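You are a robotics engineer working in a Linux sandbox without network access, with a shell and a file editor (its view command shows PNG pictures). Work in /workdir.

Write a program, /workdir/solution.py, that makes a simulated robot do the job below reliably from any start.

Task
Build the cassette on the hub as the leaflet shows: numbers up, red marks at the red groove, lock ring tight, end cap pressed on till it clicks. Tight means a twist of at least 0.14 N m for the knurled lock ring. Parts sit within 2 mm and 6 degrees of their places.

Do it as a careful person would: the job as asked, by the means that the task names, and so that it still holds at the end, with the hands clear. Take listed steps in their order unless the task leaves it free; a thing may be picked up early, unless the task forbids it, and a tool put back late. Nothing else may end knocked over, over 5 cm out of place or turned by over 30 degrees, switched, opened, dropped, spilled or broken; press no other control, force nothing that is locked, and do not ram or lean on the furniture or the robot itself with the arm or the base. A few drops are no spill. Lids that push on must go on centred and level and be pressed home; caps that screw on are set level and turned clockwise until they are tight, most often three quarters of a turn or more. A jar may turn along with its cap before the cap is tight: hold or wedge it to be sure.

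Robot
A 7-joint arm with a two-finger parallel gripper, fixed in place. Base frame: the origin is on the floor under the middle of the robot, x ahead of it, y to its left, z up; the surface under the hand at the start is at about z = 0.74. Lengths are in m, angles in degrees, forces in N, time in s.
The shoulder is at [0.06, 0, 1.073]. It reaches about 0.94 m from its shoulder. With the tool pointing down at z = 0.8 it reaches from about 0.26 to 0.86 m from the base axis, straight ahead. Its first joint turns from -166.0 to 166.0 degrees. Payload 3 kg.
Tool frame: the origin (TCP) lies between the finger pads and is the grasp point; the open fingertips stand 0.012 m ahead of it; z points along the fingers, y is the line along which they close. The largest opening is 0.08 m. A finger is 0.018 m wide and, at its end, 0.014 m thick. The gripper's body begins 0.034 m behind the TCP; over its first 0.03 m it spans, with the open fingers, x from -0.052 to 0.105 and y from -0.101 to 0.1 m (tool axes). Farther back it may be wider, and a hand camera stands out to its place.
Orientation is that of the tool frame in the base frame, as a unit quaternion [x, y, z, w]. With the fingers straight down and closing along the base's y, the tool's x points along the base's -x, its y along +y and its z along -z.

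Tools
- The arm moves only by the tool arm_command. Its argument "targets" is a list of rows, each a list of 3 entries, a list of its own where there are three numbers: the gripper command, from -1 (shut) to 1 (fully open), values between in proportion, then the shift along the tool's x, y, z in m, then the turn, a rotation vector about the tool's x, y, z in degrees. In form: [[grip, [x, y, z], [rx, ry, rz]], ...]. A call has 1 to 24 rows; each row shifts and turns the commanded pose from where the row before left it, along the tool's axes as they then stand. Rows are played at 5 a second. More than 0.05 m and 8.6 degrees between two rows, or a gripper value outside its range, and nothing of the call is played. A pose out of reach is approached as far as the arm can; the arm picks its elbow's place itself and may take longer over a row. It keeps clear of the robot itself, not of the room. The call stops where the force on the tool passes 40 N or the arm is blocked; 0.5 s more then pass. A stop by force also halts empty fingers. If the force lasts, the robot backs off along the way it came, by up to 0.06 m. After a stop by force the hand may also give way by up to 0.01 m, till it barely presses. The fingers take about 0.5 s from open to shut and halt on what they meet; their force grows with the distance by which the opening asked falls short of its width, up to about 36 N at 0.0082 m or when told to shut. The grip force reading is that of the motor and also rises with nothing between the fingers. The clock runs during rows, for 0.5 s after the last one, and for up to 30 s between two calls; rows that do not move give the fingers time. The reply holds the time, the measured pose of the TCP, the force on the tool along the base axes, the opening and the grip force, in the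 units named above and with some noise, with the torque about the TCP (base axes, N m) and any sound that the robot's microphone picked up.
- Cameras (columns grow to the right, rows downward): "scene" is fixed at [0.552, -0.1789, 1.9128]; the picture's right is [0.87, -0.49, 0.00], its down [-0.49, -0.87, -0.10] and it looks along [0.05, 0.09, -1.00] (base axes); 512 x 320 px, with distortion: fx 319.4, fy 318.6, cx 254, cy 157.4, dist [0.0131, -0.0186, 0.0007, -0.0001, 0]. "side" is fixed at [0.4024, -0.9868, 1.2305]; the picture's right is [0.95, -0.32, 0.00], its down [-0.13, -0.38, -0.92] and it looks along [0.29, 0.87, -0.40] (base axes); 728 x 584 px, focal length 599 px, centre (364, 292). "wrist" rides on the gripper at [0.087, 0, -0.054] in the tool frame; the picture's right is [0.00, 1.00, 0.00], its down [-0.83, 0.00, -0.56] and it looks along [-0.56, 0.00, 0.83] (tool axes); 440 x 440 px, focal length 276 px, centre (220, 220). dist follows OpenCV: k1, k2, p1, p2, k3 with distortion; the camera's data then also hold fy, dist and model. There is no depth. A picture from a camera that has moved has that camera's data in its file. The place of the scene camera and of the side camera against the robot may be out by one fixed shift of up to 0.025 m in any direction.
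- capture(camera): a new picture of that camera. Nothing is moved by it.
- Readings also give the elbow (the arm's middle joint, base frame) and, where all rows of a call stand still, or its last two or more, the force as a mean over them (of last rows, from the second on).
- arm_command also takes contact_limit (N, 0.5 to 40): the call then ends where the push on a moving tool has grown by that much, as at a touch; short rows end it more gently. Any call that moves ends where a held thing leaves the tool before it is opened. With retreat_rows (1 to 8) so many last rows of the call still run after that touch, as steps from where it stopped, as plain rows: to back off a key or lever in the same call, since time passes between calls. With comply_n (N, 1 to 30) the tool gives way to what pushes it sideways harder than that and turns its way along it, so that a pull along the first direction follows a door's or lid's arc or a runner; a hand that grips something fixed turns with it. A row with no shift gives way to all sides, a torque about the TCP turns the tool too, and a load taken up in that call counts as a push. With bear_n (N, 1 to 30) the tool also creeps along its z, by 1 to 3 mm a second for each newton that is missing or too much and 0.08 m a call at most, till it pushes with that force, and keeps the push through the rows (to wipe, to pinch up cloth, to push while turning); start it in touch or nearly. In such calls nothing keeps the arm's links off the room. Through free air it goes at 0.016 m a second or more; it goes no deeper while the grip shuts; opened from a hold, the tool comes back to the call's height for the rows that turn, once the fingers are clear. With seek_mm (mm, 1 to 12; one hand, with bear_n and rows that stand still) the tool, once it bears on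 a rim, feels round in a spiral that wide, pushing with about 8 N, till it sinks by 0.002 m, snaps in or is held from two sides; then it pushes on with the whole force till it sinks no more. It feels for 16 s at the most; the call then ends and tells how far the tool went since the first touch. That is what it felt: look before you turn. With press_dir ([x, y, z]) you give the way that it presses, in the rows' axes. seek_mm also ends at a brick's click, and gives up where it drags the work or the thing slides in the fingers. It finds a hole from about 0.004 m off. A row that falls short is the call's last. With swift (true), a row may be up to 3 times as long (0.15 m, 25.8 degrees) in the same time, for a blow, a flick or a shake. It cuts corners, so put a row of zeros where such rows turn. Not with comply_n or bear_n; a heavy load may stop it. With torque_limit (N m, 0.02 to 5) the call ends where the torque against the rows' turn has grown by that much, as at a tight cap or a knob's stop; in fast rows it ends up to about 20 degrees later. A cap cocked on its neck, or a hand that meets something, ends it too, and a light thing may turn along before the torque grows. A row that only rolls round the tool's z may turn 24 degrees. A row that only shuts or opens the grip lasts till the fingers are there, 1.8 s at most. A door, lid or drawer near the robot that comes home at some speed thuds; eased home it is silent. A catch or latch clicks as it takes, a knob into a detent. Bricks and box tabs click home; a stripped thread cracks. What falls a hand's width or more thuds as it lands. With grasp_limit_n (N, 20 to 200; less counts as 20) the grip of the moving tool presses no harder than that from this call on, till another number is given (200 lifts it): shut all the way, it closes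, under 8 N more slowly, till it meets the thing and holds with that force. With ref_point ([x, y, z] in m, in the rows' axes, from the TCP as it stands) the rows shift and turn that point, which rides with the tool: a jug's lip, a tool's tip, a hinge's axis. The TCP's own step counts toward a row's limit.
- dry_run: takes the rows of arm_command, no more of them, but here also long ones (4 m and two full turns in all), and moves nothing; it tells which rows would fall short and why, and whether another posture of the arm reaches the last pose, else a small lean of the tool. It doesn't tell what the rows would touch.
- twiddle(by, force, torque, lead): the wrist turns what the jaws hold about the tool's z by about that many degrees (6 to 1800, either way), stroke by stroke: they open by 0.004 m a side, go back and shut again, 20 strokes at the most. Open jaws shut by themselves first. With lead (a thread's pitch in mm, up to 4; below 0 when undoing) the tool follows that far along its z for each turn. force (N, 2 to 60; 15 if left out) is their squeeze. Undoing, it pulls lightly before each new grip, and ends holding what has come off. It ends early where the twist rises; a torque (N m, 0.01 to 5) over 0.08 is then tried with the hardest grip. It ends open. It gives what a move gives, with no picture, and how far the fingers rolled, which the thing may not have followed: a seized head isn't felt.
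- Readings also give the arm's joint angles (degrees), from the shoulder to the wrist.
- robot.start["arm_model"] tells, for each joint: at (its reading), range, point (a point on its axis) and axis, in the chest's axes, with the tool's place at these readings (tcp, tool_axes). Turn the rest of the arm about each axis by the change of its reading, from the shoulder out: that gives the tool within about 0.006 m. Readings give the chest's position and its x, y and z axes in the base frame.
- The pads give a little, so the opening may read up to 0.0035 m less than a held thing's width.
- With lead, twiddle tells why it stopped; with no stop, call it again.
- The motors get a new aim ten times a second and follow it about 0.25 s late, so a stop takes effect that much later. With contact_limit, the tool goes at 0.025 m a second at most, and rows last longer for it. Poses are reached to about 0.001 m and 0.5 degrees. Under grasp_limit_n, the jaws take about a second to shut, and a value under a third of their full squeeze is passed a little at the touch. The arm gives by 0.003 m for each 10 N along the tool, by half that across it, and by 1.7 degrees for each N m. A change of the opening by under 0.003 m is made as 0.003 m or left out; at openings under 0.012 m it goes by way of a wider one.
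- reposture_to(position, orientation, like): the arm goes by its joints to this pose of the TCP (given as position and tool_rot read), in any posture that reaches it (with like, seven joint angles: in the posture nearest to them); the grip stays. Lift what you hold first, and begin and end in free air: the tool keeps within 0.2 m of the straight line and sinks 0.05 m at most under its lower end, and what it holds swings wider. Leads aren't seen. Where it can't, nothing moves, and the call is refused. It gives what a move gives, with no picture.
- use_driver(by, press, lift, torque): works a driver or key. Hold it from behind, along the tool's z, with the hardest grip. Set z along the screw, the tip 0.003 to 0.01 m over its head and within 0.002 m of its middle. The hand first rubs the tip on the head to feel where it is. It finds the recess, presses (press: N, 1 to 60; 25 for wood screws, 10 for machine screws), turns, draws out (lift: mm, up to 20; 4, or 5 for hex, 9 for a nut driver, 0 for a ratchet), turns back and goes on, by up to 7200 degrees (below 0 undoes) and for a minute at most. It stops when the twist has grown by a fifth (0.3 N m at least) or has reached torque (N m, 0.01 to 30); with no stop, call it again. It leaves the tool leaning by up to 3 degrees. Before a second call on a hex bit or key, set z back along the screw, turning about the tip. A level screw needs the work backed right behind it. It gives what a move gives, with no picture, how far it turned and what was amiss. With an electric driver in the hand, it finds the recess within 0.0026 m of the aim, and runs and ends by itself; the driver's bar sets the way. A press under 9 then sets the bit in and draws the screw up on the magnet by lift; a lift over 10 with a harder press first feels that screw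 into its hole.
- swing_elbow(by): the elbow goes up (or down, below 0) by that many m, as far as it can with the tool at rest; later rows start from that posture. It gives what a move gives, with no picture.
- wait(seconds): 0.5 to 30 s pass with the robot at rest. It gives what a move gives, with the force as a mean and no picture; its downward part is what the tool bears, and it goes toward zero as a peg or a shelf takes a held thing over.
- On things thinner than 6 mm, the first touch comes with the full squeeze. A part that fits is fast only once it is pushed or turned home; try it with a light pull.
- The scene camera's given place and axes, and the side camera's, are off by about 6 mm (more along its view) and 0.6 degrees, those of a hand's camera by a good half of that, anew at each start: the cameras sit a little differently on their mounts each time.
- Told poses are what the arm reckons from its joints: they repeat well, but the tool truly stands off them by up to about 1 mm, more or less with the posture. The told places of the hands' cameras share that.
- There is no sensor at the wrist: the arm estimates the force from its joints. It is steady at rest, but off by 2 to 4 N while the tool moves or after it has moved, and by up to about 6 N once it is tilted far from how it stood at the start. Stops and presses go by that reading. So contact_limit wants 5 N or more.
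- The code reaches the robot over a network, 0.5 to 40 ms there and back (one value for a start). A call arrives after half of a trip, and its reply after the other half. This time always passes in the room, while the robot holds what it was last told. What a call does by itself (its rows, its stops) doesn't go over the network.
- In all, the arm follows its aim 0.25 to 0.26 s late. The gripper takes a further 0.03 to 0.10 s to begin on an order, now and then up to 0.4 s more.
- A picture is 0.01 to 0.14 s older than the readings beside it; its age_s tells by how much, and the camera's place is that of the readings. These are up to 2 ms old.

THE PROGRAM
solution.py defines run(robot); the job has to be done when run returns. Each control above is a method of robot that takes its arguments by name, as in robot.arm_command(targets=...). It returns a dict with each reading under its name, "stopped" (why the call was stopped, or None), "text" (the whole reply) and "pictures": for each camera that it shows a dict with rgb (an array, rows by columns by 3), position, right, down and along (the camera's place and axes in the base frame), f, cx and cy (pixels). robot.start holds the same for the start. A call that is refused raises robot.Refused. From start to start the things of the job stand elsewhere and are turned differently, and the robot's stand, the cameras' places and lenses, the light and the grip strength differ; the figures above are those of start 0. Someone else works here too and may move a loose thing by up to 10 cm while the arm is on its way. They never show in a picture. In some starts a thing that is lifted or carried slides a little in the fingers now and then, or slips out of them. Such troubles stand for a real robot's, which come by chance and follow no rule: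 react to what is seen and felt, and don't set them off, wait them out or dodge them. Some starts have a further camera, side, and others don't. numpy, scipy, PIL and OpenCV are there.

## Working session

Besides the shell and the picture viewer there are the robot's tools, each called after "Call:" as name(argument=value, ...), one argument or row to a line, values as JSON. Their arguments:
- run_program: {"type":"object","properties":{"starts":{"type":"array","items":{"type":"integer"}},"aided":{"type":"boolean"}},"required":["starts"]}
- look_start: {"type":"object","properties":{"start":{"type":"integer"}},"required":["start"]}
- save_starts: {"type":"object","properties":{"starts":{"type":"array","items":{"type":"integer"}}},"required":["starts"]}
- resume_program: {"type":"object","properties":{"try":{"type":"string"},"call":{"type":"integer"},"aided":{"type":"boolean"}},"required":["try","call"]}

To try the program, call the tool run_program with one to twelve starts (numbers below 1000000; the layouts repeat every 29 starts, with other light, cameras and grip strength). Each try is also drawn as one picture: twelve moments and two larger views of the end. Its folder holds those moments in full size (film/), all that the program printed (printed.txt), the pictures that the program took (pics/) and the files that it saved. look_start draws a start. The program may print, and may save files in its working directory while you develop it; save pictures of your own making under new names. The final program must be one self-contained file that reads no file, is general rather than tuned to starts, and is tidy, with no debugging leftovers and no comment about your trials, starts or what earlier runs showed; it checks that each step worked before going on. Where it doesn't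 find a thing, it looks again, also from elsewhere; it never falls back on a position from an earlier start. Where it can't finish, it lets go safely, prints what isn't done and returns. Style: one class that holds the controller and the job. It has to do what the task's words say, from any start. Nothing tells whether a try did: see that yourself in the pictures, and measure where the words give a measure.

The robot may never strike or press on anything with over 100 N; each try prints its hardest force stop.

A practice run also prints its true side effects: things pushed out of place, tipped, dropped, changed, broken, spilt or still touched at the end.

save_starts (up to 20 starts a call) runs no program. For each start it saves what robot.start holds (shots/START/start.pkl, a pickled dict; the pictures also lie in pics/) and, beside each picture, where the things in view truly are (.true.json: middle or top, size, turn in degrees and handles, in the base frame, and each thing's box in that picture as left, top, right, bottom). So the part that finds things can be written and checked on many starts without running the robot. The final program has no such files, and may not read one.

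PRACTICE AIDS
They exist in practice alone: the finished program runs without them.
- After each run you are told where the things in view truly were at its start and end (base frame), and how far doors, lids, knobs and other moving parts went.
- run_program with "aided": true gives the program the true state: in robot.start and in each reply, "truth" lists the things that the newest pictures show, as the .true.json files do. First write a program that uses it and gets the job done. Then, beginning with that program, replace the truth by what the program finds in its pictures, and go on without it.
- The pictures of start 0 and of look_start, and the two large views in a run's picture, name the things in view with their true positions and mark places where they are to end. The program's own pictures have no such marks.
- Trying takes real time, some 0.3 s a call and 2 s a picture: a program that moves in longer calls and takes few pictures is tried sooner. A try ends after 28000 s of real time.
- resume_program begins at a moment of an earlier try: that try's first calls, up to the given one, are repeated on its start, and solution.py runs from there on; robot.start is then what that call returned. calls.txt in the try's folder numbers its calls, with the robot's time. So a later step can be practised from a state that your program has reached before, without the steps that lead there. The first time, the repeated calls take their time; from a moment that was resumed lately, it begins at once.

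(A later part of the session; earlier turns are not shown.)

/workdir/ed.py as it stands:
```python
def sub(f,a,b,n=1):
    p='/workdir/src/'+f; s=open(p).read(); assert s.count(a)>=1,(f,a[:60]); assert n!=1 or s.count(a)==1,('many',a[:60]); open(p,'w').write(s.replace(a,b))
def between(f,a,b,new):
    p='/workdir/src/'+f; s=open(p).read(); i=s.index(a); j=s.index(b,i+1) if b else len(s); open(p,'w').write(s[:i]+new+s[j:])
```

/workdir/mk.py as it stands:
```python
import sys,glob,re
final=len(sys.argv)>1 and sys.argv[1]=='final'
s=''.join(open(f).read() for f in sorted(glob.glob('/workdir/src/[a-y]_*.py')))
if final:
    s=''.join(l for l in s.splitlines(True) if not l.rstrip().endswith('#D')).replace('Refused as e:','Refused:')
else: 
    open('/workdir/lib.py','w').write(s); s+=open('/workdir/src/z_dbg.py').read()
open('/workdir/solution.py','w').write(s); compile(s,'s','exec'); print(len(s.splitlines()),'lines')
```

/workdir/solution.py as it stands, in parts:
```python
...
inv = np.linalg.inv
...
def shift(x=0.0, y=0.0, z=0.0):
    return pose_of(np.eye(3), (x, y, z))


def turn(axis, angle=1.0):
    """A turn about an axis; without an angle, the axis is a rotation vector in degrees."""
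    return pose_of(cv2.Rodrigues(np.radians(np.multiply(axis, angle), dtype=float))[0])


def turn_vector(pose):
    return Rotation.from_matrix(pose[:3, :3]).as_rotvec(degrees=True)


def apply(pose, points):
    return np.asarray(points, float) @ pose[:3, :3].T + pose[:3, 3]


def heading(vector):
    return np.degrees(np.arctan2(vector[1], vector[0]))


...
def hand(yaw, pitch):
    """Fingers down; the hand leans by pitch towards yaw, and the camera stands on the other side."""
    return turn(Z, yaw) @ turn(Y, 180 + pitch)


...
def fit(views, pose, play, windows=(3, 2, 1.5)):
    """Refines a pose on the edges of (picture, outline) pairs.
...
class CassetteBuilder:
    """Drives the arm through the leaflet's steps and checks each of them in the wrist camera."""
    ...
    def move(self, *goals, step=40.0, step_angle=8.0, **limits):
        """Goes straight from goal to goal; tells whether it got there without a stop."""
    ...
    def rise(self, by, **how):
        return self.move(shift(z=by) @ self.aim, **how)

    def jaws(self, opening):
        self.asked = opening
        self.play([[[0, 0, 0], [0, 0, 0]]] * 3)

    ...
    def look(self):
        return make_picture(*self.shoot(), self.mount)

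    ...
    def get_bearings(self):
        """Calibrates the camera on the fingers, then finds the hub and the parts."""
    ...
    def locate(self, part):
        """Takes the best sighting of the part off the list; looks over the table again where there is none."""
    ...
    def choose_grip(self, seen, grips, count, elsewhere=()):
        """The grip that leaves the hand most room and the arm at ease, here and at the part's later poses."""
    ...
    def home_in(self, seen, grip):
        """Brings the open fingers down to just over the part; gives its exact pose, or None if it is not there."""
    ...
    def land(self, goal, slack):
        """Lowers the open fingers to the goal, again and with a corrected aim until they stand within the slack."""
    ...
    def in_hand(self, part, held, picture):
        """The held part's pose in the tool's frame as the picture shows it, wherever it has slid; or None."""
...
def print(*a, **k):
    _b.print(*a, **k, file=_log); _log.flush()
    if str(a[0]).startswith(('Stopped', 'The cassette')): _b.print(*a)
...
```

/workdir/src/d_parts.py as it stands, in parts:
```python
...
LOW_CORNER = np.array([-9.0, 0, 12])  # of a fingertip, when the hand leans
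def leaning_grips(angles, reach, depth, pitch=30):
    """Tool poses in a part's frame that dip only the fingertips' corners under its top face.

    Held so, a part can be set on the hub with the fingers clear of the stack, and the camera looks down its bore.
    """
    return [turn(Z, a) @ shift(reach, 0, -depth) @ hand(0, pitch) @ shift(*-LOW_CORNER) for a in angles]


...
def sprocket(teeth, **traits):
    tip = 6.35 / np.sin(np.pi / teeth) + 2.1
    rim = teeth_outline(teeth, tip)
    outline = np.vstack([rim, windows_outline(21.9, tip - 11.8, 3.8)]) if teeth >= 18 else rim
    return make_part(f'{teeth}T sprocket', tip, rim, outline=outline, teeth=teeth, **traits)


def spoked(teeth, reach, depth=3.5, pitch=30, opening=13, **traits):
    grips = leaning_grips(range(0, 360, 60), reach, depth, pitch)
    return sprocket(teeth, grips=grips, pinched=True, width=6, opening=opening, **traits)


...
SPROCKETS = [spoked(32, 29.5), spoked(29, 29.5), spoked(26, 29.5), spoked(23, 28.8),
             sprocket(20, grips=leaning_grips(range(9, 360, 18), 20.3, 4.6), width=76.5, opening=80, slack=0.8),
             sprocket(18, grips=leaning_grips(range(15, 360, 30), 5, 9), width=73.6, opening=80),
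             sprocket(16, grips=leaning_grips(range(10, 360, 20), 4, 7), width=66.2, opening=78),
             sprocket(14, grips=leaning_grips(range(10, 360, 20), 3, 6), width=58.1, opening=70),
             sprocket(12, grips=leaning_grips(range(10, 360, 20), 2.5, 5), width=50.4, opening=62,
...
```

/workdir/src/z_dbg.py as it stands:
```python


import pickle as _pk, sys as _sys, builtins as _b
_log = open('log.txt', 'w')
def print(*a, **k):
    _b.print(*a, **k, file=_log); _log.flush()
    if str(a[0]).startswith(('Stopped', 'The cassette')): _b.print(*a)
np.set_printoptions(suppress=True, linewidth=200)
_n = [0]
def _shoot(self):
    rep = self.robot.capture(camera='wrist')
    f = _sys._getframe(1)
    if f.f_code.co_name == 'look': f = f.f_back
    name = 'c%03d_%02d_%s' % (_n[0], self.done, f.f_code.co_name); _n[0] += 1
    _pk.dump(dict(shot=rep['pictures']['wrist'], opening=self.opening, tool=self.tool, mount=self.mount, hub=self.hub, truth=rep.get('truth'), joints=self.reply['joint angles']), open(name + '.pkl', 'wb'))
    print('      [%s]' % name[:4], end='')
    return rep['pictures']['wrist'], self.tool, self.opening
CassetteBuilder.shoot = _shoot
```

```bash
cd /workdir && sed -n '4,$p' runs/029_start7/log.txt | grep -v stock | cut -c1-160
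```

```text
== p0 33.5
  grip 20T sprocket cost 0.00 room 153 yaw -113 pitch 0
      [c009]      [c010]    hover [ 631.7 -421.9  765. ] d [ 1.9  1.6 -1.2] [-0.  -0.1 -0.2] sc 0.86 0.78
    down [ 0.  -0.   0.1] F [-0.3, -1.6, 1.2]
   asked 77 op 77.0 0.2 [-0.4, -1.5, 1.1]
   asked 74 op 74.5 1.2 [0.0, -4.2, 0.0]
    STOP stopped in row 3: the held thing left the tool; the commanded pose is now the measured one [ 618.7 -451.2  773.2] [-0.6, -8.1, -0.3]
   asked 68 op 64.2 11.1 [-0.6, -8.1, -0.3]
      [c011]    held [ 0.1 -3.7  9.3] [ 30.5 -15.1   2.9] sc [0.03 0.2 ] op 64.2
== p10 32.7
  grip 20T sprocket cost 0.00 room 128 yaw -113 pitch 10
      [c012]      [c013]    hover [ 632.6 -420.   764.9] d [ 0.8  1.9 -0.1] [-0.1 -0.   0.1] sc 0.88 0.85
    down [0.1 0.3 0.2] F [-1.8, -2.0, -0.1]
   asked 77 op 77.1 0.8 [-1.9, -2.3, -0.3]
   asked 74 op 74.8 0.5 [-1.0, -3.0, 0.9]
    STOP stopped in row 3: the held thing left the tool; the commanded pose is now the measured one [ 616.2 -448.1  772. ] [-0.7, -1.9, 1.3]
   asked 68 op 66.6 1.5 [-0.7, -1.9, 1.3]
      [c014]    held [ 2.3  4.2 -0. ] [ 8.5 -5.  -0.5] sc [0.06 0.15] op 66.6
== steep30 -17.9
  grip 20T sprocket cost 0.01 room 75 yaw -84 pitch 30
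      [c015]      [c016]    hover [ 634.1 -418.   765. ] d [1.5 2.  0.1] [-0.4 -0.  -0.2] sc 0.90 0.85
    down [0.1 0.1 0.2] F [-1.2, -2.7, 0.2]
   asked 77 op 77.2 0.9 [-1.2, -2.6, 0.4]
   asked 74 op 71.7 9.2 [-1.7, 2.7, 3.6]
    STOP stopped in row 3: the held thing left the tool; the commanded pose is now the measured one [ 635.5 -392.6  778.1] [0.9, -0.5, 2.7]
   asked 68 op 67.5 1.3 [0.9, -0.5, 2.7]
      [c017]    held [-0.6 -9.  -2.7] [-2.2 -0.2 -0.1] sc [0.05 0.84] op 67.5
      [c018]    held [  0.4   8.7 -14.6] [21.6 -2.6  0. ] sc [0.01 0.13] op 68.1
    STOP stopped in row 5: the force on the tool changed by as much as was asked; the commanded pose now lies on the row's line, as far along as the tool got [ 
== p20 31.5
  grip 20T sprocket cost 0.01 room 101 yaw -92 pitch 20
      [c019]      [c020]    hover [ 633.8 -420.   764.9] d [-0.3 -2.  -0.1] [ 0.4  0.3 -0. ] sc 0.88 0.85
    down [-0.3  0.5  0.4] F [-1.3, -1.2, 0.0]
   asked 77 op 77.1 0.2 [-1.2, -1.4, 0.2]
   asked 74 op 74.5 0.4 [-2.5, -3.1, 1.1]
    STOP stopped in row 3: the held thing left the tool; the commanded pose is now the measured one [ 633.4 -449.6  770.8] [-1.9, -1.0, 0.2]
   asked 68 op 59.4 0.2 [-1.9, -1.0, 0.2]
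      [c021]    held [0.1 5.4 1.9] [10.3  1.1 -0.5] sc [-0.01  0.12] op 59.4
== steep15 -16.6
  grip 20T sprocket cost 0.01 room 128 yaw -127 pitch 15
      [c022]    not at hover
```

```bash
cd /workdir && python3 - <<'E'
from ed import *
sub('d_parts.py','sprocket(20, grips=leaning_grips(range(9, 360, 18), 20.3, 4.6), width=76.5, opening=80, slack=0.8),','spoked(20, 23.4, depth=2.8, pitch=32, opening=10, squeeze=3, slack=0.5),')
E
python3 mk.py; cat >> solution.py <<'E'

def run(robot):
    b = CassetteBuilder(robot)
    b.get_bearings()
    part = SPROCKETS[4]
    seen = b.locate(part)
    for pitch, op in ((32, 10), (42, 9)):
      for x in (21.5, 22.2, 22.9, 23.6, 24.3, 25.0):
        grips = leaning_grips(range(0, 360, 60), x, 2.4, pitch)
        grip = b.choose_grip(seen, grips, 0)
        b.jaws(op)
        if x == 21.5:
            pose = b.home_in(seen, grip)
            if pose is None: return
        else:
            b.move(shift(z=8) @ pose @ grip, step=5)
            pose = fit([(b.look(), part.outline)], pose, (2, 2, 1, 0.01, 0.01, 2))
        seen.pose = pose
        b.move(shift(z=4) @ pose @ grip, step=2)
        b.move(pose @ grip, step=1)
        frame = pose @ turn(Z, heading(grip[:3, 3]))
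        p2 = fit([(b.look(), part.outline)], pose, (2, 2, 2, 3, 3, 2))
        f2 = p2 @ turn(Z, heading(grip[:3, 3]))
        c = apply(b.tool, LOW_CORNER)
        print('== pitch', pitch, 'x', x, 'op %.1f' % b.opening, 'corner', apply(inv(frame), c).round(2), 'now', apply(inv(f2), c).round(2), 'part', (inv(frame) @ f2)[:3, 3].round(1), turn_vector(inv(frame) @ f2).round(1), b.reply['ft_force'], 'z %.1f' % pose[2, 3])
        b.rise(8, step=4)
E
```

```text
1059 lines
```

Call:
run_program(
  starts=[7,8],
)

```text
start 7: the program ran to its end; ended at 116 s after 113 calls; force stops 0; side effects: none; picture: runs/030_start7/film.png
truly, at the start (base frame, m): spoke guard middle [0.748, 0.375, 0.765], turned -91.0 degrees; gold shim middle [0.647, 0.296, 0.765], turned -91.0 degrees; thirty-two tooth sprocket middle [0.754, -0.247, 0.765], turned -127.0 degrees; black spacer middle [0.511, 0.158, 0.765], turned -91.0 degrees; twenty-nine tooth sprocket middle [0.756, 0.21, 0.765], turned -41.0 degrees; black spacer middle [0.511, 0.233, 0.765], turned -91.0 degrees; twenty-six tooth sprocket middle [0.763, -0.402, 0.765], turned -72.0 degrees; black spacer middle [0.532, -0.174, 0.765], turned -92.0 degrees; twenty-three tooth sprocket middle [0.611, 0.197, 0.765], turned -116.0 degrees; black spacer middle [0.529, -0.249, 0.765], turned -92.0 degrees; twenty tooth sprocket middle [0.632, -0.422, 0.765], turned -32.0 degrees; black spacer middle [0.526, -0.324, 0.765], turned -92.0 degrees; eighteen tooth sprocket middle [0.604, 0.407, 0.765], turned -61.0 degrees; black spacer middle [0.523, -0.399, 0.765], turned -92.0 degrees; sixteen tooth sprocket middle [0.62, -0.196, 0.765], turned -147.0 degrees; black spacer middle [0.513, 0.378,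 0.765], turned -91.0 degrees
truly, at the end (base frame, m): spoke guard middle [0.748, 0.375, 0.765], turned -91.0 degrees; gold shim middle [0.647, 0.296, 0.765], turned -91.0 degrees; thirty-two tooth sprocket middle [0.754, -0.247, 0.765], turned -127.0 degrees; black spacer middle [0.511, 0.158, 0.765], turned -91.0 degrees; twenty-nine tooth sprocket middle [0.756, 0.21, 0.765], turned -41.0 degrees; black spacer middle [0.511, 0.233, 0.765], turned -91.0 degrees; twenty-six tooth sprocket middle [0.763, -0.402, 0.765], turned -72.0 degrees; black spacer middle [0.532, -0.174, 0.765], turned -92.0 degrees; twenty-three tooth sprocket middle [0.611, 0.197, 0.765], turned -116.0 degrees; black spacer middle [0.529, -0.249, 0.765], turned -92.0 degrees; twenty tooth sprocket middle [0.632, -0.423, 0.765], turned -36.0 degrees; black spacer middle [0.526, -0.324, 0.765], turned -92.0 degrees; eighteen tooth sprocket middle [0.604, 0.407, 0.765], turned -61.0 degrees; black spacer middle [0.523, -0.399, 0.765], turned -92.0 degrees; sixteen tooth sprocket middle [0.62, -0.196, 0.765], turned -147.0 degrees; black spacer middle [0.513, 0.378, 0.765], turned -91.0 degrees

start 8: the program ran to its end; ended at 117 s after 113 calls; force stops 0; side effects: none; picture: runs/030_start8/film.png
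truly, at the start (base frame, m): spoke guard middle [0.749, 0.308, 0.765], turned -85.0 degrees; gold shim middle [0.655, 0.22, 0.765], turned -85.0 degrees; thirty-two tooth sprocket middle [0.751, -0.278, 0.765], turned -122.0 degrees; black spacer middle [0.532, 0.069, 0.765], turned -85.0 degrees; twenty-nine tooth sprocket middle [0.772, 0.144, 0.765], turned -35.0 degrees; black spacer middle [0.526, 0.144, 0.765], turned -85.0 degrees; twenty-six tooth sprocket middle [0.773, -0.433, 0.765], turned -67.0 degrees; black spacer middle [0.523, -0.225, 0.765], turned -87.0 degrees; twenty-three tooth sprocket middle [0.628, 0.118, 0.765], turned -110.0 degrees; black spacer middle [0.527, -0.299, 0.765], turned -87.0 degrees; twenty tooth sprocket middle [0.644, -0.464, 0.765], turned -27.0 degrees; black spacer middle [0.53, -0.374, 0.765], turned -87.0 degrees; eighteen tooth sprocket middle [0.602, 0.326, 0.765], turned -55.0 degrees; black spacer middle [0.534, -0.449, 0.765], turned -87.0 degrees; sixteen tooth sprocket middle [0.613, -0.239, 0.765], turned -142.0 degrees; black spacer middle [0.514, 0.289, 0.765], turned -85.0 degrees
truly, at the end (base frame, m): spoke guard middle [0.749, 0.308, 0.765], turned -85.0 degrees; gold shim middle [0.655, 0.22, 0.765], turned -85.0 degrees; thirty-two tooth sprocket middle [0.751, -0.278, 0.765], turned -122.0 degrees; black spacer middle [0.532, 0.069, 0.765], turned -85.0 degrees; twenty-nine tooth sprocket middle [0.772, 0.144, 0.765], turned -35.0 degrees; black spacer middle [0.526, 0.144, 0.765], turned -85.0 degrees; twenty-six tooth sprocket middle [0.773, -0.433, 0.765], turned -67.0 degrees; black spacer middle [0.523, -0.225, 0.765], turned -87.0 degrees; twenty-three tooth sprocket middle [0.628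, 0.118, 0.765], turned -110.0 degrees; black spacer middle [0.527, -0.3, 0.765], turned -87.0 degrees; twenty tooth sprocket middle [0.644, -0.462, 0.765], turned -26.0 degrees; black spacer middle [0.53, -0.374, 0.765], turned -87.0 degrees; eighteen tooth sprocket middle [0.602, 0.326, 0.765], turned -55.0 degrees; black spacer middle [0.534, -0.449, 0.765], turned -87.0 degrees; sixteen tooth sprocket middle [0.613, -0.239, 0.765], turned -142.0 degrees; black spacer middle [0.514, 0.289, 0.765], turned -85.0 degrees
```

```bash
cd /workdir && for s in 7 8; do grep "==\|STOP\|not at" runs/030_start$s/log.txt | sed 's/.*== //' | cut -c1-190; echo; done
```

```text
pitch 32 x 21.5 op 10.2 corner [21.88  0.27 -0.06] now [21.73  0.37 -0.15] part [ 0.1 -0.1  0.1] [-0.1  0.1 -0. ] [-0.4, -1.8, 4.0] z 764.7
pitch 32 x 22.2 op 10.2 corner [22.7   0.81 -0.37] now [22.62  0.81 -0.67] part [0.1 0.  0.3] [ 0.  0. -0.] [-2.6, -1.8, 3.2] z 764.7
pitch 32 x 22.9 op 10.1 corner [23.2   0.34 -0.81] now [23.13  0.21 -0.98] part [0.1 0.2 0.1] [-0.1 -0.2 -0.1] [-2.3, -0.9, 3.5] z 764.7
pitch 32 x 23.6 op 10.0 corner [23.87  0.35 -1.25] now [23.73  0.29 -1.13] part [ 0.1  0.2 -0.1] [ 0.   0.  -0.3] [-1.7, -2.0, 3.1] z 764.9
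pitch 32 x 24.3 op 10.0 corner [23.79  0.37 -1.2 ] now [23.72  0.24 -1.13] part [0.1 0.2 0. ] [-0.1  0.2 -0.1] [-1.7, -2.2, 2.5] z 764.8
pitch 32 x 25.0 op 10.0 corner [25.62 -0.34 -1.73] now [25.59 -0.09  0.56] part [ 0.  -0.  -1.9] [-0.9  0.8 -0.5] [-2.5, -2.1, 2.3] z 764.8
pitch 42 x 21.5 op 10.1 corner [21.85  0.35 -0.49] now [21.78  0.52 -0.34] part [ 0.1 -0.1 -0.1] [ 0.   0.  -0.1] [-2.7, -1.8, 3.2] z 764.9
pitch 42 x 22.2 op 10.0 corner [22.33  0.51 -0.72] now [22.48  0.45 -0.78] part [-0.2  0.1  0.1] [ 0.1  0.1 -0.2] [-1.1, -2.9, 2.8] z 764.8
pitch 42 x 22.9 op 10.0 corner [22.82  0.03 -1.32] now [23.16 -0.08 -1.27] part [-0.3  0.1  0.1] [0.  0.2 0.1] [-2.6, -2.2, 2.7] z 764.8
pitch 42 x 23.6 op 9.9 corner [23.97  0.5  -1.42] now [23.67  0.33 -1.16] part [0.4 0.1 0.8] [-0.8  2.5  0.1] [-2.4, -0.4, 3.6] z 764.9
pitch 42 x 24.3 op 9.9 corner [24.37  0.58 -1.02] now [24.1   0.53 -0.84] part [0.5 0.  2.5] [-1.7  6.3  0.2] [-1.7, 0.0, 2.3] z 764.7
pitch 42 x 25.0 op 9.9 corner [25.39 -0.11 -1.78] now [24.79 -0.13  0.74] part [0.7 0.2 0.7] [-2.8  7.4 -0.3] [-2.7, -0.6, 1.1] z 764.6

pitch 32 x 21.5 op 10.6 corner [22.51 -0.61 -0.03] now [22.28 -0.44  0.6 ] part [ 0.2 -0.1  0.1] [-0.   1.9 -0.1] [-1.8, -0.5, 3.1] z 765.0
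pitch 32 x 22.2 op 10.4 corner [22.95 -0.41  0.24] now [22.91 -0.34  0.34] part [ 0.  -0.1  0.3] [0.  0.9 0.1] [0.1, -2.0, 3.4] z 764.6
pitch 32 x 22.9 op 10.6 corner [22.96 -0.86 -0.29] now [23.26 -0.7   0.01] part [-0.3 -0.2 -0.2] [0.1 0.3 0. ] [-1.4, -1.2, 2.6] z 764.7
pitch 32 x 23.6 op 10.5 corner [23.69 -0.53 -0.3 ] now [23.48 -0.52 -0.11] part [ 0.2 -0.1  0. ] [0.2 0.5 0.1] [-3.8, -1.7, 3.0] z 764.8
pitch 32 x 24.3 op 10.4 corner [24.24 -0.3  -0.46] now [23.82 -0.17 -0.2 ] part [ 0.4 -0.2  0.7] [0.  2.3 0.1] [-3.9, -2.2, 3.5] z 764.7
pitch 32 x 25.0 op 10.5 corner [25.27  0.14 -1.96] now [24.35  0.48 -1.7 ] part [ 0.9  0.1 -0.1] [ 1.3  0.4 -1.1] [-0.2, -0.5, 0.8] z 764.5
pitch 42 x 21.5 op 9.0 corner [22.61 -0.39  0.08] now [22.52 -0.1   0.23] part [ 0.1 -0.3  0.2] [-0.1  0.8  0.1] [-3.0, -2.4, 2.4] z 764.9
pitch 42 x 22.2 op 9.0 corner [22.88 -0.15 -0.79] now [23.22 -0.25 -0.35] part [-0.3  0.1 -0.2] [0.1 0.6 0.1] [-2.1, -0.7, 3.0] z 764.8
pitch 42 x 22.9 op 9.0 corner [23.81 -0.33 -0.87] now [23.56 -0.27 -0.62] part [ 0.3 -0.   0. ] [ 0.2  0.6 -0. ] [-0.8, -1.0, 2.1] z 764.8
pitch 42 x 23.6 op 9.0 corner [24.04  0.02 -1.21] now [23.81  0.05 -0.83] part [ 0.2 -0.  -0.1] [ 0.   0.6 -0.1] [-0.5, -2.0, 1.6] z 764.8
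pitch 42 x 24.3 op 8.8 corner [24.32 -0.57 -1.49] now [24.46 -0.45 -0.67] part [ 0.2 -0.1  2.4] [ 1.4  7.5 -0.1] [-2.5, -1.6, 2.4] z 764.7
pitch 42 x 25.0 op 8.8 corner [24.81 -0.35 -1.63] now [24.54 -0.13 -0.7 ] part [ 0.7 -0.2  3. ] [ 0.9  9.3 -0.2] [-2.7, -3.1, 1.5] z 764.7
```

```bash
cd /workdir && python3 mk.py; cat >> solution.py <<'E'

def run(robot):
    b = CassetteBuilder(robot)
    b.get_bearings()
    part = SPROCKETS[4]
    seen = b.locate(part)
    for roll, d, pitch, sq in ((12, 2.2, 30, 0), (9, 1.8, 30, 0), (15, 2.6, 30, 0), (12, 2.2, 15, 0)):
        grips = [turn(Z, a) @ shift(1, s * 30.9, -d) @ turn(X, -s * roll) @ hand(0, pitch) @ shift(0, s * 5.2, 0) @ shift(*-LOW_CORNER) for a in range(0, 360, 60) for s in (1, -1)]
        print('==', roll, d, pitch)
        grip = b.choose_grip(seen, grips, 0)
        b.jaws(15.5)
        pose = b.home_in(seen, grip)
        if pose is None: break
        seen.pose = pose
        b.land(pose @ grip, 1.0)
        down = b.aim
        held = inv(b.tool) @ pose
        b.jaws(sq); print('   op %.1f' % b.opening, b.reply['finger_force'], b.reply['ft_force'])
        held = b.in_hand(part, held, b.look())
        if held is not None:
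            b.rise(8, step=2); b.rise(30, step=15)
            held = b.in_hand(part, held, b.look())
            if held is None: break
            b.move(shift(z=40) @ b.aim, shift(x=40) @ b.aim, b.aim, step=40); robot.wait(seconds=8)
            held = b.in_hand(part, held, b.look())
            if held is None: break
            down = pose @ inv(held)
            b.move(shift(z=8) @ down, step=10); b.move(down, step=2, contact_limit=8)
        b.jaws(15.5); b.rise(30, step=10)
E
```

```text
1059 lines
```

Call:
run_program(
  starts=[7,8],
)

```text
start 7: the program ran to its end; ended at 48 s after 34 calls; force stops 0; side effects: none; picture: runs/031_start7/film.png
truly, at the start (base frame, m): spoke guard middle [0.748, 0.375, 0.765], turned -91.0 degrees; gold shim middle [0.647, 0.296, 0.765], turned -91.0 degrees; thirty-two tooth sprocket middle [0.754, -0.247, 0.765], turned -127.0 degrees; black spacer middle [0.511, 0.158, 0.765], turned -91.0 degrees; twenty-nine tooth sprocket middle [0.756, 0.21, 0.765], turned -41.0 degrees; black spacer middle [0.511, 0.233, 0.765], turned -91.0 degrees; twenty-six tooth sprocket middle [0.763, -0.402, 0.765], turned -72.0 degrees; black spacer middle [0.532, -0.174, 0.765], turned -92.0 degrees; twenty-three tooth sprocket middle [0.611, 0.197, 0.765], turned -116.0 degrees; black spacer middle [0.529, -0.249, 0.765], turned -92.0 degrees; twenty tooth sprocket middle [0.632, -0.422, 0.765], turned -32.0 degrees; black spacer middle [0.526, -0.324, 0.765], turned -92.0 degrees; eighteen tooth sprocket middle [0.604, 0.407, 0.765], turned -61.0 degrees; black spacer middle [0.523, -0.399, 0.765], turned -92.0 degrees; sixteen tooth sprocket middle [0.62, -0.196, 0.765], turned -147.0 degrees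; black spacer middle [0.513, 0.378, 0.765], turned -91.0 degrees
truly, at the end (base frame, m): spoke guard middle [0.748, 0.375, 0.765], turned -91.0 degrees; gold shim middle [0.647, 0.296, 0.765], turned -91.0 degrees; thirty-two tooth sprocket middle [0.754, -0.247, 0.765], turned -127.0 degrees; black spacer middle [0.511, 0.158, 0.765], turned -91.0 degrees; twenty-nine tooth sprocket middle [0.756, 0.21, 0.765], turned -41.0 degrees; black spacer middle [0.511, 0.233, 0.765], turned -91.0 degrees; twenty-six tooth sprocket middle [0.763, -0.402, 0.765], turned -72.0 degrees; black spacer middle [0.532, -0.174, 0.765], turned -92.0 degrees; twenty-three tooth sprocket middle [0.611, 0.197, 0.765], turned -116.0 degrees; black spacer middle [0.529, -0.249, 0.765], turned -92.0 degrees; twenty tooth sprocket middle [0.656, -0.42, 0.765], turned 34.0 degrees; black spacer middle [0.526, -0.324, 0.765], turned -92.0 degrees; eighteen tooth sprocket middle [0.604, 0.407, 0.765], turned -61.0 degrees; black spacer middle [0.523, -0.399, 0.765], turned -92.0 degrees; sixteen tooth sprocket middle [0.62, -0.196, 0.765], turned -147.0 degrees; black spacer middle [0.513, 0.378, 0.765], turned -91.0 degrees

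start 8: the program ran to its end; ended at 42 s after 26 calls; force stops 0; side effects: none; picture: runs/031_start8/film.png
truly, at the start (base frame, m): spoke guard middle [0.749, 0.308, 0.765], turned -85.0 degrees; gold shim middle [0.655, 0.22, 0.765], turned -85.0 degrees; thirty-two tooth sprocket middle [0.751, -0.278, 0.765], turned -122.0 degrees; black spacer middle [0.532, 0.069, 0.765], turned -85.0 degrees; twenty-nine tooth sprocket middle [0.772, 0.144, 0.765], turned -35.0 degrees; black spacer middle [0.526, 0.144, 0.765], turned -85.0 degrees; twenty-six tooth sprocket middle [0.773, -0.433, 0.765], turned -67.0 degrees; black spacer middle [0.523, -0.225, 0.765], turned -87.0 degrees; twenty-three tooth sprocket middle [0.628, 0.118, 0.765], turned -110.0 degrees; black spacer middle [0.527, -0.299, 0.765], turned -87.0 degrees; twenty tooth sprocket middle [0.644, -0.464, 0.765], turned -27.0 degrees; black spacer middle [0.53, -0.374, 0.765], turned -87.0 degrees; eighteen tooth sprocket middle [0.602, 0.326, 0.765], turned -55.0 degrees; black spacer middle [0.534, -0.449, 0.765], turned -87.0 degrees; sixteen tooth sprocket middle [0.613, -0.239, 0.765], turned -142.0 degrees; black spacer middle [0.514, 0.289, 0.765], turned -85.0 degrees
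truly, at the end (base frame, m): spoke guard middle [0.749, 0.308, 0.765], turned -85.0 degrees; gold shim middle [0.655, 0.22, 0.765], turned -85.0 degrees; thirty-two tooth sprocket middle [0.751, -0.278, 0.765], turned -122.0 degrees; black spacer middle [0.532, 0.069, 0.765], turned -85.0 degrees; twenty-nine tooth sprocket middle [0.772, 0.144, 0.765], turned -35.0 degrees; black spacer middle [0.526, 0.144, 0.765], turned -85.0 degrees; twenty-six tooth sprocket middle [0.773, -0.433, 0.765], turned -67.0 degrees; black spacer middle [0.523, -0.225, 0.765], turned -87.0 degrees; twenty-three tooth sprocket middle [0.628, 0.118, 0.765], turned -110.0 degrees; black spacer middle [0.527, -0.299, 0.765], turned -87.0 degrees; twenty tooth sprocket middle [0.644, -0.464, 0.765], turned -27.0 degrees; black spacer middle [0.53, -0.374, 0.765], turned -87.0 degrees; eighteen tooth sprocket middle [0.602, 0.326, 0.765], turned -55.0 degrees; black spacer middle [0.534, -0.449, 0.765], turned -87.0 degrees; sixteen tooth sprocket middle [0.613, -0.239, 0.765], turned -142.0 degrees; black spacer middle [0.514, 0.289, 0.765], turned -85.0 degrees
```

```bash
cd /workdir && for s in 7 8; do sed -n '4,$p' runs/031_start$s/log.txt | cut -c1-150; echo; done
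```

```text
== 12 2.2 30
  grip 20T sprocket cost 0.05 room 22 yaw -9 pitch 32
      [c009]      [c010]    hover [ 632.4 -422.3  765.6] d [ 2.   1.8 -0.7] [ 0.1 -0.1  0.1] sc 0.94 0.94
    down [-0.2  0.3  1. ] F [-0.5, -1.1, 1.5]
   op 9.6 21.0 [-0.2, -1.6, 1.3]
      [c011]    held [-0.2 -0.8 -0.4] [ 0.  -0.1  0.1] sc [0.91 0.91] op 9.6
    STOP stopped in row 4: the held thing left the tool; the commanded pose is now the measured one [ 632.8 -383.2  784.6] [-0.8, -1.0, -0.6]
      [c012]    held [-0.8 -1.7  0.4] [ 2.3 -3.  -0.3] sc [0.03 0.07] op 0.0

== 12 2.2 30
  grip 20T sprocket cost 0.29 room 16 yaw -110 pitch 32
      [c009]    mark differs
```

```bash
cd /workdir && python3 mk.py; cat >> solution.py <<'E'

def run(robot):
    b = CassetteBuilder(robot)
    b.get_bearings()
    part = SPROCKETS[4]
    seen = b.locate(part)
    for pitch, op, x0, d0, x1, d1, mid, sq in ((40, 10, 23.0, 2.0, 24.0, 2.6, None, 0), (32, 10, 23.0, 2.0, 24.2, 2.6, None, 0), (40, 11.5, 22.6, 2.0, 24.0, 2.8, 8.4, 0), (40, 10, 23.0, 2.0, 24.0, 2.6, None, 3), (32, 11.5, 22.6, 2.0, 24.4, 2.8, 8.4, 0), (45, 10, 22.8, 2.2, 23.8, 2.8, None, 0)):
        grips = leaning_grips(range(0, 360, 60), x0, d0, pitch)
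        print('==', pitch, op, x0, d0, x1, d1, mid, sq)
        grip = b.choose_grip(seen, grips, 0)
        b.jaws(op)
        pose = b.home_in(seen, grip)
        if pose is None: break
        seen.pose = pose
        b.land(pose @ grip, 0.6)
        frame = pose @ turn(Z, heading(grip[:3, 3]))
        if mid: b.jaws(mid); print('   mid %.1f' % b.opening, b.reply['finger_force'])
        b.move(shift(*frame[:3, :3] @ [x1 - x0, 0, d0 - d1]) @ b.aim, step=0.5)
        c0 = apply(inv(frame) @ b.tool, LOW_CORNER); F = b.reply['ft_force']
        down = b.aim
        held = inv(b.tool) @ pose
        b.jaws(sq); print('   corner', c0.round(2), F, apply(inv(frame) @ b.tool, LOW_CORNER).round(2), 'op %.1f' % b.opening, b.reply['finger_force'], b.reply['ft_force'])
        held = b.in_hand(part, held, b.look())
        if held is not None:
            print('   in part', apply(turn(Z, -heading(grip[:3, 3])) @ inv(held), LOW_CORNER).round(2))
            b.rise(8, step=2); b.rise(10, step=10)
            held = b.in_hand(part, held, b.look())
            if held is None: break
            b.move(shift(z=20) @ b.aim, shift(x=30) @ b.aim, b.aim, step=40); robot.wait(seconds=8)
            held = b.in_hand(part, held, b.look())
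            if held is None: break
            b.move(shift(z=8) @ down, step=10); b.move(shift(z=1) @ down, step=2, contact_limit=8)
        b.jaws(op); b.rise(30, step=10)
E
```

```text
1059 lines
```

Call:
run_program(
  starts=[7,8],
)

```text
start 7: the program ran to its end; ended at 215 s after 151 calls; force stops 0; side effects: none; picture: runs/032_start7/film.png
truly, at the start (base frame, m): spoke guard middle [0.748, 0.375, 0.765], turned -91.0 degrees; gold shim middle [0.647, 0.296, 0.765], turned -91.0 degrees; thirty-two tooth sprocket middle [0.754, -0.247, 0.765], turned -127.0 degrees; black spacer middle [0.511, 0.158, 0.765], turned -91.0 degrees; twenty-nine tooth sprocket middle [0.756, 0.21, 0.765], turned -41.0 degrees; black spacer middle [0.511, 0.233, 0.765], turned -91.0 degrees; twenty-six tooth sprocket middle [0.763, -0.402, 0.765], turned -72.0 degrees; black spacer middle [0.532, -0.174, 0.765], turned -92.0 degrees; twenty-three tooth sprocket middle [0.611, 0.197, 0.765], turned -116.0 degrees; black spacer middle [0.529, -0.249, 0.765], turned -92.0 degrees; twenty tooth sprocket middle [0.632, -0.422, 0.765], turned -32.0 degrees; black spacer middle [0.526, -0.324, 0.765], turned -92.0 degrees; eighteen tooth sprocket middle [0.604, 0.407, 0.765], turned -61.0 degrees; black spacer middle [0.523, -0.399, 0.765], turned -92.0 degrees; sixteen tooth sprocket middle [0.62, -0.196, 0.765], turned -147.0 degrees; black spacer middle [0.513, 0.378, 0.765], turned -91.0 degrees
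truly, at the end (base frame, m): spoke guard middle [0.748, 0.375, 0.765], turned -91.0 degrees; gold shim middle [0.647, 0.296, 0.765], turned -91.0 degrees; thirty-two tooth sprocket middle [0.754, -0.247, 0.765], turned -127.0 degrees; black spacer middle [0.511, 0.158, 0.765], turned -91.0 degrees; twenty-nine tooth sprocket middle [0.756, 0.21, 0.765], turned -41.0 degrees; black spacer middle [0.511, 0.233, 0.765], turned -91.0 degrees; twenty-six tooth sprocket middle [0.763, -0.402, 0.765], turned -72.0 degrees; black spacer middle [0.532, -0.174, 0.765], turned -92.0 degrees; twenty-three tooth sprocket middle [0.611, 0.197, 0.765], turned -116.0 degrees; black spacer middle [0.529, -0.249, 0.765], turned -92.0 degrees; twenty tooth sprocket middle [0.631, -0.424, 0.767], turned -35.0 degrees; black spacer middle [0.526, -0.324, 0.765], turned -92.0 degrees; eighteen tooth sprocket middle [0.604, 0.407, 0.765], turned -61.0 degrees; black spacer middle [0.523, -0.399, 0.765], turned -92.0 degrees; sixteen tooth sprocket middle [0.62, -0.196, 0.765], turned -147.0 degrees; black spacer middle [0.513, 0.378, 0.765], turned -91.0 degrees

start 8: the program ran to its end; ended at 199 s after 143 calls; force stops 0; side effects: none; picture: runs/032_start8/film.png
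truly, at the start (base frame, m): spoke guard middle [0.749, 0.308, 0.765], turned -85.0 degrees; gold shim middle [0.655, 0.22, 0.765], turned -85.0 degrees; thirty-two tooth sprocket middle [0.751, -0.278, 0.765], turned -122.0 degrees; black spacer middle [0.532, 0.069, 0.765], turned -85.0 degrees; twenty-nine tooth sprocket middle [0.772, 0.144, 0.765], turned -35.0 degrees; black spacer middle [0.526, 0.144, 0.765], turned -85.0 degrees; twenty-six tooth sprocket middle [0.773, -0.433, 0.765], turned -67.0 degrees; black spacer middle [0.523, -0.225, 0.765], turned -87.0 degrees; twenty-three tooth sprocket middle [0.628, 0.118, 0.765], turned -110.0 degrees; black spacer middle [0.527, -0.299, 0.765], turned -87.0 degrees; twenty tooth sprocket middle [0.644, -0.464, 0.765], turned -27.0 degrees; black spacer middle [0.53, -0.374, 0.765], turned -87.0 degrees; eighteen tooth sprocket middle [0.602, 0.326, 0.765], turned -55.0 degrees; black spacer middle [0.534, -0.449, 0.765], turned -87.0 degrees; sixteen tooth sprocket middle [0.613, -0.239, 0.765], turned -142.0 degrees; black spacer middle [0.514, 0.289, 0.765], turned -85.0 degrees
truly, at the end (base frame, m): spoke guard middle [0.749, 0.308, 0.765], turned -85.0 degrees; gold shim middle [0.655, 0.22, 0.765], turned -85.0 degrees; thirty-two tooth sprocket middle [0.751, -0.278, 0.765], turned -122.0 degrees; black spacer middle [0.532, 0.069, 0.765], turned -85.0 degrees; twenty-nine tooth sprocket middle [0.772, 0.144, 0.765], turned -35.0 degrees; black spacer middle [0.526, 0.144, 0.765], turned -85.0 degrees; twenty-six tooth sprocket middle [0.773, -0.433, 0.765], turned -67.0 degrees; black spacer middle [0.523, -0.225, 0.765], turned -87.0 degrees; twenty-three tooth sprocket middle [0.628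, 0.118, 0.765], turned -110.0 degrees; black spacer middle [0.527, -0.3, 0.765], turned -87.0 degrees; twenty tooth sprocket middle [0.65, -0.459, 0.766], turned -29.0 degrees; black spacer middle [0.53, -0.374, 0.765], turned -87.0 degrees; eighteen tooth sprocket middle [0.602, 0.326, 0.765], turned -55.0 degrees; black spacer middle [0.534, -0.449, 0.765], turned -87.0 degrees; sixteen tooth sprocket middle [0.613, -0.239, 0.765], turned -142.0 degrees; black spacer middle [0.514, 0.289, 0.765], turned -85.0 degrees
```

```bash
cd /workdir && for s in 7 8; do sed -n '4,$p' runs/032_start$s/log.txt | grep -v "grip 20T\|hover \[" | cut -c1-130; echo; done
```

```text
== 40 10 23.0 2.0 24.0 2.6 None 0
    down [0.1 0.1 1. ] F [-1.7, -1.1, 2.3]
   corner [24.06 -0.09 -1.52] [-0.5, -0.2, 3.6] [24.33 -0.03 -1.32] op 6.0 21.2 [-1.6, -1.6, 3.6]
      [c011]    held [-0.4  0.   0.4] [ 1.4 -0.5  0.3] sc [0.94 0.94] op 6.0
   in part [23.9   0.11 -1.3 ]
      [c012]    held [ 0.  -0.  -0.1] [ 0.1 -0.  -0.1] sc [0.92 0.92] op 6.0
      [c013]    held [ 0.   0.  -0.1] [-0.3  0.1 -0. ] sc [0.93 0.93] op 6.0
== 32 10 23.0 2.0 24.2 2.6 None 0
    down [0.4 0.4 1. ] F [-2.2, -1.9, 3.2]
   corner [24.31  0.27 -1.31] [-1.4, -1.2, 4.3] [24.73  0.54 -1.41] op 6.2 13.2 [-0.5, -1.8, 4.2]
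      [c016]    held [0.6 0.2 1.8] [ 4.1 -3.2 -0.6] sc [0.92 0.92] op 6.2
   in part [24.99  0.15 -0.91]
      [c017]    held [-0.  -0.  -0.1] [-0.  0.  0.] sc [0.89 0.89] op 6.2
      [c018]    held [-0.   0.1 -0.1] [-0.4  0.1  0. ] sc [0.89 0.89] op 6.2
== 40 11.5 22.6 2.0 24.0 2.8 8.4 0
    down [0.5 0.5 1.1] F [-2.7, -2.6, 3.2]
    down [-0.3  0.2  1.4] F [-2.1, -2.6, 1.5]
   mid 8.3 0.0
   corner [23.77  0.24 -1.67] [-1.5, -2.7, 5.9] [24.22  0.28 -1.47] op 6.1 19.8 [-3.4, -3.4, 5.8]
      [c021]    held [0.2 0.4 1.6] [ 2.9 -3.3  0.3] sc [0.94 0.94] op 6.1
   in part [24.44  0.08 -1.52]
      [c022]    held [ 0.1 -0.1 -0.1] [ 0.   0.1 -0.3] sc [0.92 0.92] op 6.1
      [c023]    held [-0.   0.  -0.1] [-0.2  0.1  0. ] sc [0.92 0.92] op 6.1
== 40 10 23.0 2.0 24.0 2.6 None 3
    down [0.  0.1 0.9] F [0.6, -2.8, 2.1]
   corner [23.47  0.07 -1.3 ] [2.3, -0.9, 3.3] [24.16  0.64 -1.19] op 6.3 12.4 [0.6, -1.9, 4.7]
      [c026]    held [0.1 0.4 0.9] [ 2.3 -1.   0.4] sc [0.94 0.94] op 6.3
   in part [23.92  0.08 -1.19]
      [c027]    held [ 0.2 -0.1 -0.7] [-1.1  0.7 -0.6] sc [0.92 0.92] op 6.3
      [c028]    held [-0.   0.  -0.1] [-0.3  0.2  0. ] sc [0.93 0.93] op 6.3
== 32 11.5 22.6 2.0 24.4 2.8 8.4 0
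    down [0.1 0.4 1.4] F [-1.5, -1.2, 1.6]
   mid 8.6 0.0
   corner [24.06 -0.05 -1.51] [-1.1, -0.3, 2.5] [24.38  0.2  -1.41] op 6.0 20.7 [0.0, -0.7, 2.1]
      [c031]    held [0.3 0.5 1.1] [ 3.4 -1.8 -0.2] sc [0.93 0.93] op 6.0
   in part [24.76  0.07 -0.99]
      [c032]    held [ 0. -0.  0.] [-0.1  0.1 -0. ] sc [0.89 0.89] op 6.0
      [c033]    held [ 0.   0.  -0.1] [-0.2  0.1 -0. ] sc [0.89 0.89] op 6.0
== 45 10 22.8 2.2 23.8 2.8 None 0
    down [0.3 0.5 0. ] F [-1.4, -2.0, 1.3]
   corner [23.99  0.72 -2.27] [0.2, -2.3, -0.7] [24.03  0.28 -2.57] op 0.0 14.3 [-0.2, -1.3, 1.3]
      [c036]    held [ 0.9 -0.3 -0.5] [ 5.5 -2.9 -3. ] sc [0.94 0.95] op 0.0
   in part [24.22  1.06  0.82]
      [c037]    held [  0.4  -0.4 -18. ] [-0.1  0.3  0. ] sc [0.06 0.94] op 0.0
      [c038]    held [-0.7 -0.   0.6] [ 0.1 -0.1 -0. ] sc [0.94 0.94] op 0.0

== 40 10 23.0 2.0 24.0 2.6 None 0
    down [ 0.3 -1.1  1.6] F [-3.1, -1.2, 2.2]
    down [ 0.3 -0.1  1.2] F [-2.0, -2.3, 1.8]
   corner [23.48 -0.2  -0.91] [-2.0, -3.7, 2.4] [23.94 -0.28 -0.81] op 6.0 22.4 [-1.8, -4.0, 2.6]
      [c011]    held [ 0.2 -0.3  0.3] [-1.6  1.2  0.2] sc [0.96 0.96] op 6.0
   in part [23.72  0.02 -0.36]
      [c012]    held [ 0.  0. -0.] [-0.2  0.1 -0. ] sc [0.94 0.94] op 6.0
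      [c013]    held [-0.  -0.  -0.1] [ 0.2 -0.2 -0. ] sc [0.94 0.94] op 6.0
== 32 10 23.0 2.0 24.2 2.6 None 0
    down [ 0.2 -0.9  1.7] F [-2.5, -0.8, 3.6]
    down [ 0.2 -0.1  1.8] F [-2.0, -1.9, 2.5]
   corner [23.96 -0.44 -0.58] [-1.6, -2.5, 2.6] [24.44 -0.2  -0.58] op 6.2 13.7 [-1.2, -2.5, 3.4]
      [c016]    held [ 0.5 -0.4  0.9] [-2.7  1.6  0.4] sc [0.93 0.93] op 6.2
   in part [24.14  0.05 -0.19]
      [c017]    held [ 0.  0. -0.] [-0.1  0.  -0. ] sc [0.9 0.9] op 6.2
      [c018]    held [-0.  -0.  -0.1] [ 0.3 -0.1 -0. ] sc [0.89 0.89] op 6.2
== 40 11.5 22.6 2.0 24.0 2.8 8.4 0
    down [ 0.5 -0.6  1.9] F [-2.6, -1.4, 1.7]
    down [ 0.3 -0.4  1.9] F [-3.1, 0.9, 3.1]
   mid 8.7 0.0
   corner [23.29 -0.12 -0.85] [-2.9, -0.7, 3.8] [23.4  -0.42 -0.95] op 6.2 18.3 [-3.7, 0.8, 4.4]
      [c021]    held [-0.3 -0.7  0.7] [-1.1  0.9 -0.4] sc [0.96 0.96] op 6.2
   in part [24.13  0.05 -0.95]
      [c022]    held [ 0.  -0.  -0.1] [0. 0. 0.] sc [0.94 0.94] op 6.2
      [c023]    held [ 0.  -0.  -0.2] [ 0.3 -0.4  0.1] sc [0.94 0.94] op 6.2
== 40 10 23.0 2.0 24.0 2.6 None 3
    down [ 0.1 -0.6  1.7] F [-2.0, -1.1, 2.8]
    down [ 0.1 -0.2  1.6] F [-2.6, -2.8, 1.2]
   corner [23.67  0.18 -0.95] [-2.2, -3.3, 1.6] [23.93 -0.18 -1.15] op 6.2 13.3 [-2.7, -2.1, 1.9]
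      [c026]    held [-0.1  0.   2.8] [-6.7  3.8  0.2] sc [0.94 0.94] op 6.2
   in part [23.97  0.01 -0.52]
      [c027]    held [ 0.  0. -0.] [-0.3  0.   0. ] sc [0.91 0.91] op 6.2
      [c028]    held [-0.  -0.1 -0.3] [ 0.5 -0.4  0.1] sc [0.91 0.91] op 6.2
== 32 11.5 22.6 2.0 24.4 2.8 8.4 0
    down [ 0.1 -0.8  2.1] F [-2.1, -1.2, 1.7]
    down [ 0.  -0.5  2.2] F [-3.1, -2.3, 2.7]
   mid 9.0 0.0
   corner [23.48  0.04 -1.18] [-1.5, -4.1, 3.2] [24.32 -0.23 -1.08] op 6.0 22.2 [-3.0, -2.5, 3.9]
      [c031]    held [-0.6 -0.8  1.2] [-4.4  1.4 -0.4] sc [0.92 0.92] op 6.0
   in part [24.6   0.01 -0.42]
      [c032]    held [ 0.  0. -0.] [-0.1  0.   0. ] sc [0.88 0.88] op 6.0
      [c033]    held [ 0.  -0.  -0.1] [ 0.2 -0.   0. ] sc [0.88 0.88] op 6.0
== 45 10 22.8 2.2 23.8 2.8 None 0
      [c034]    not at hover
```

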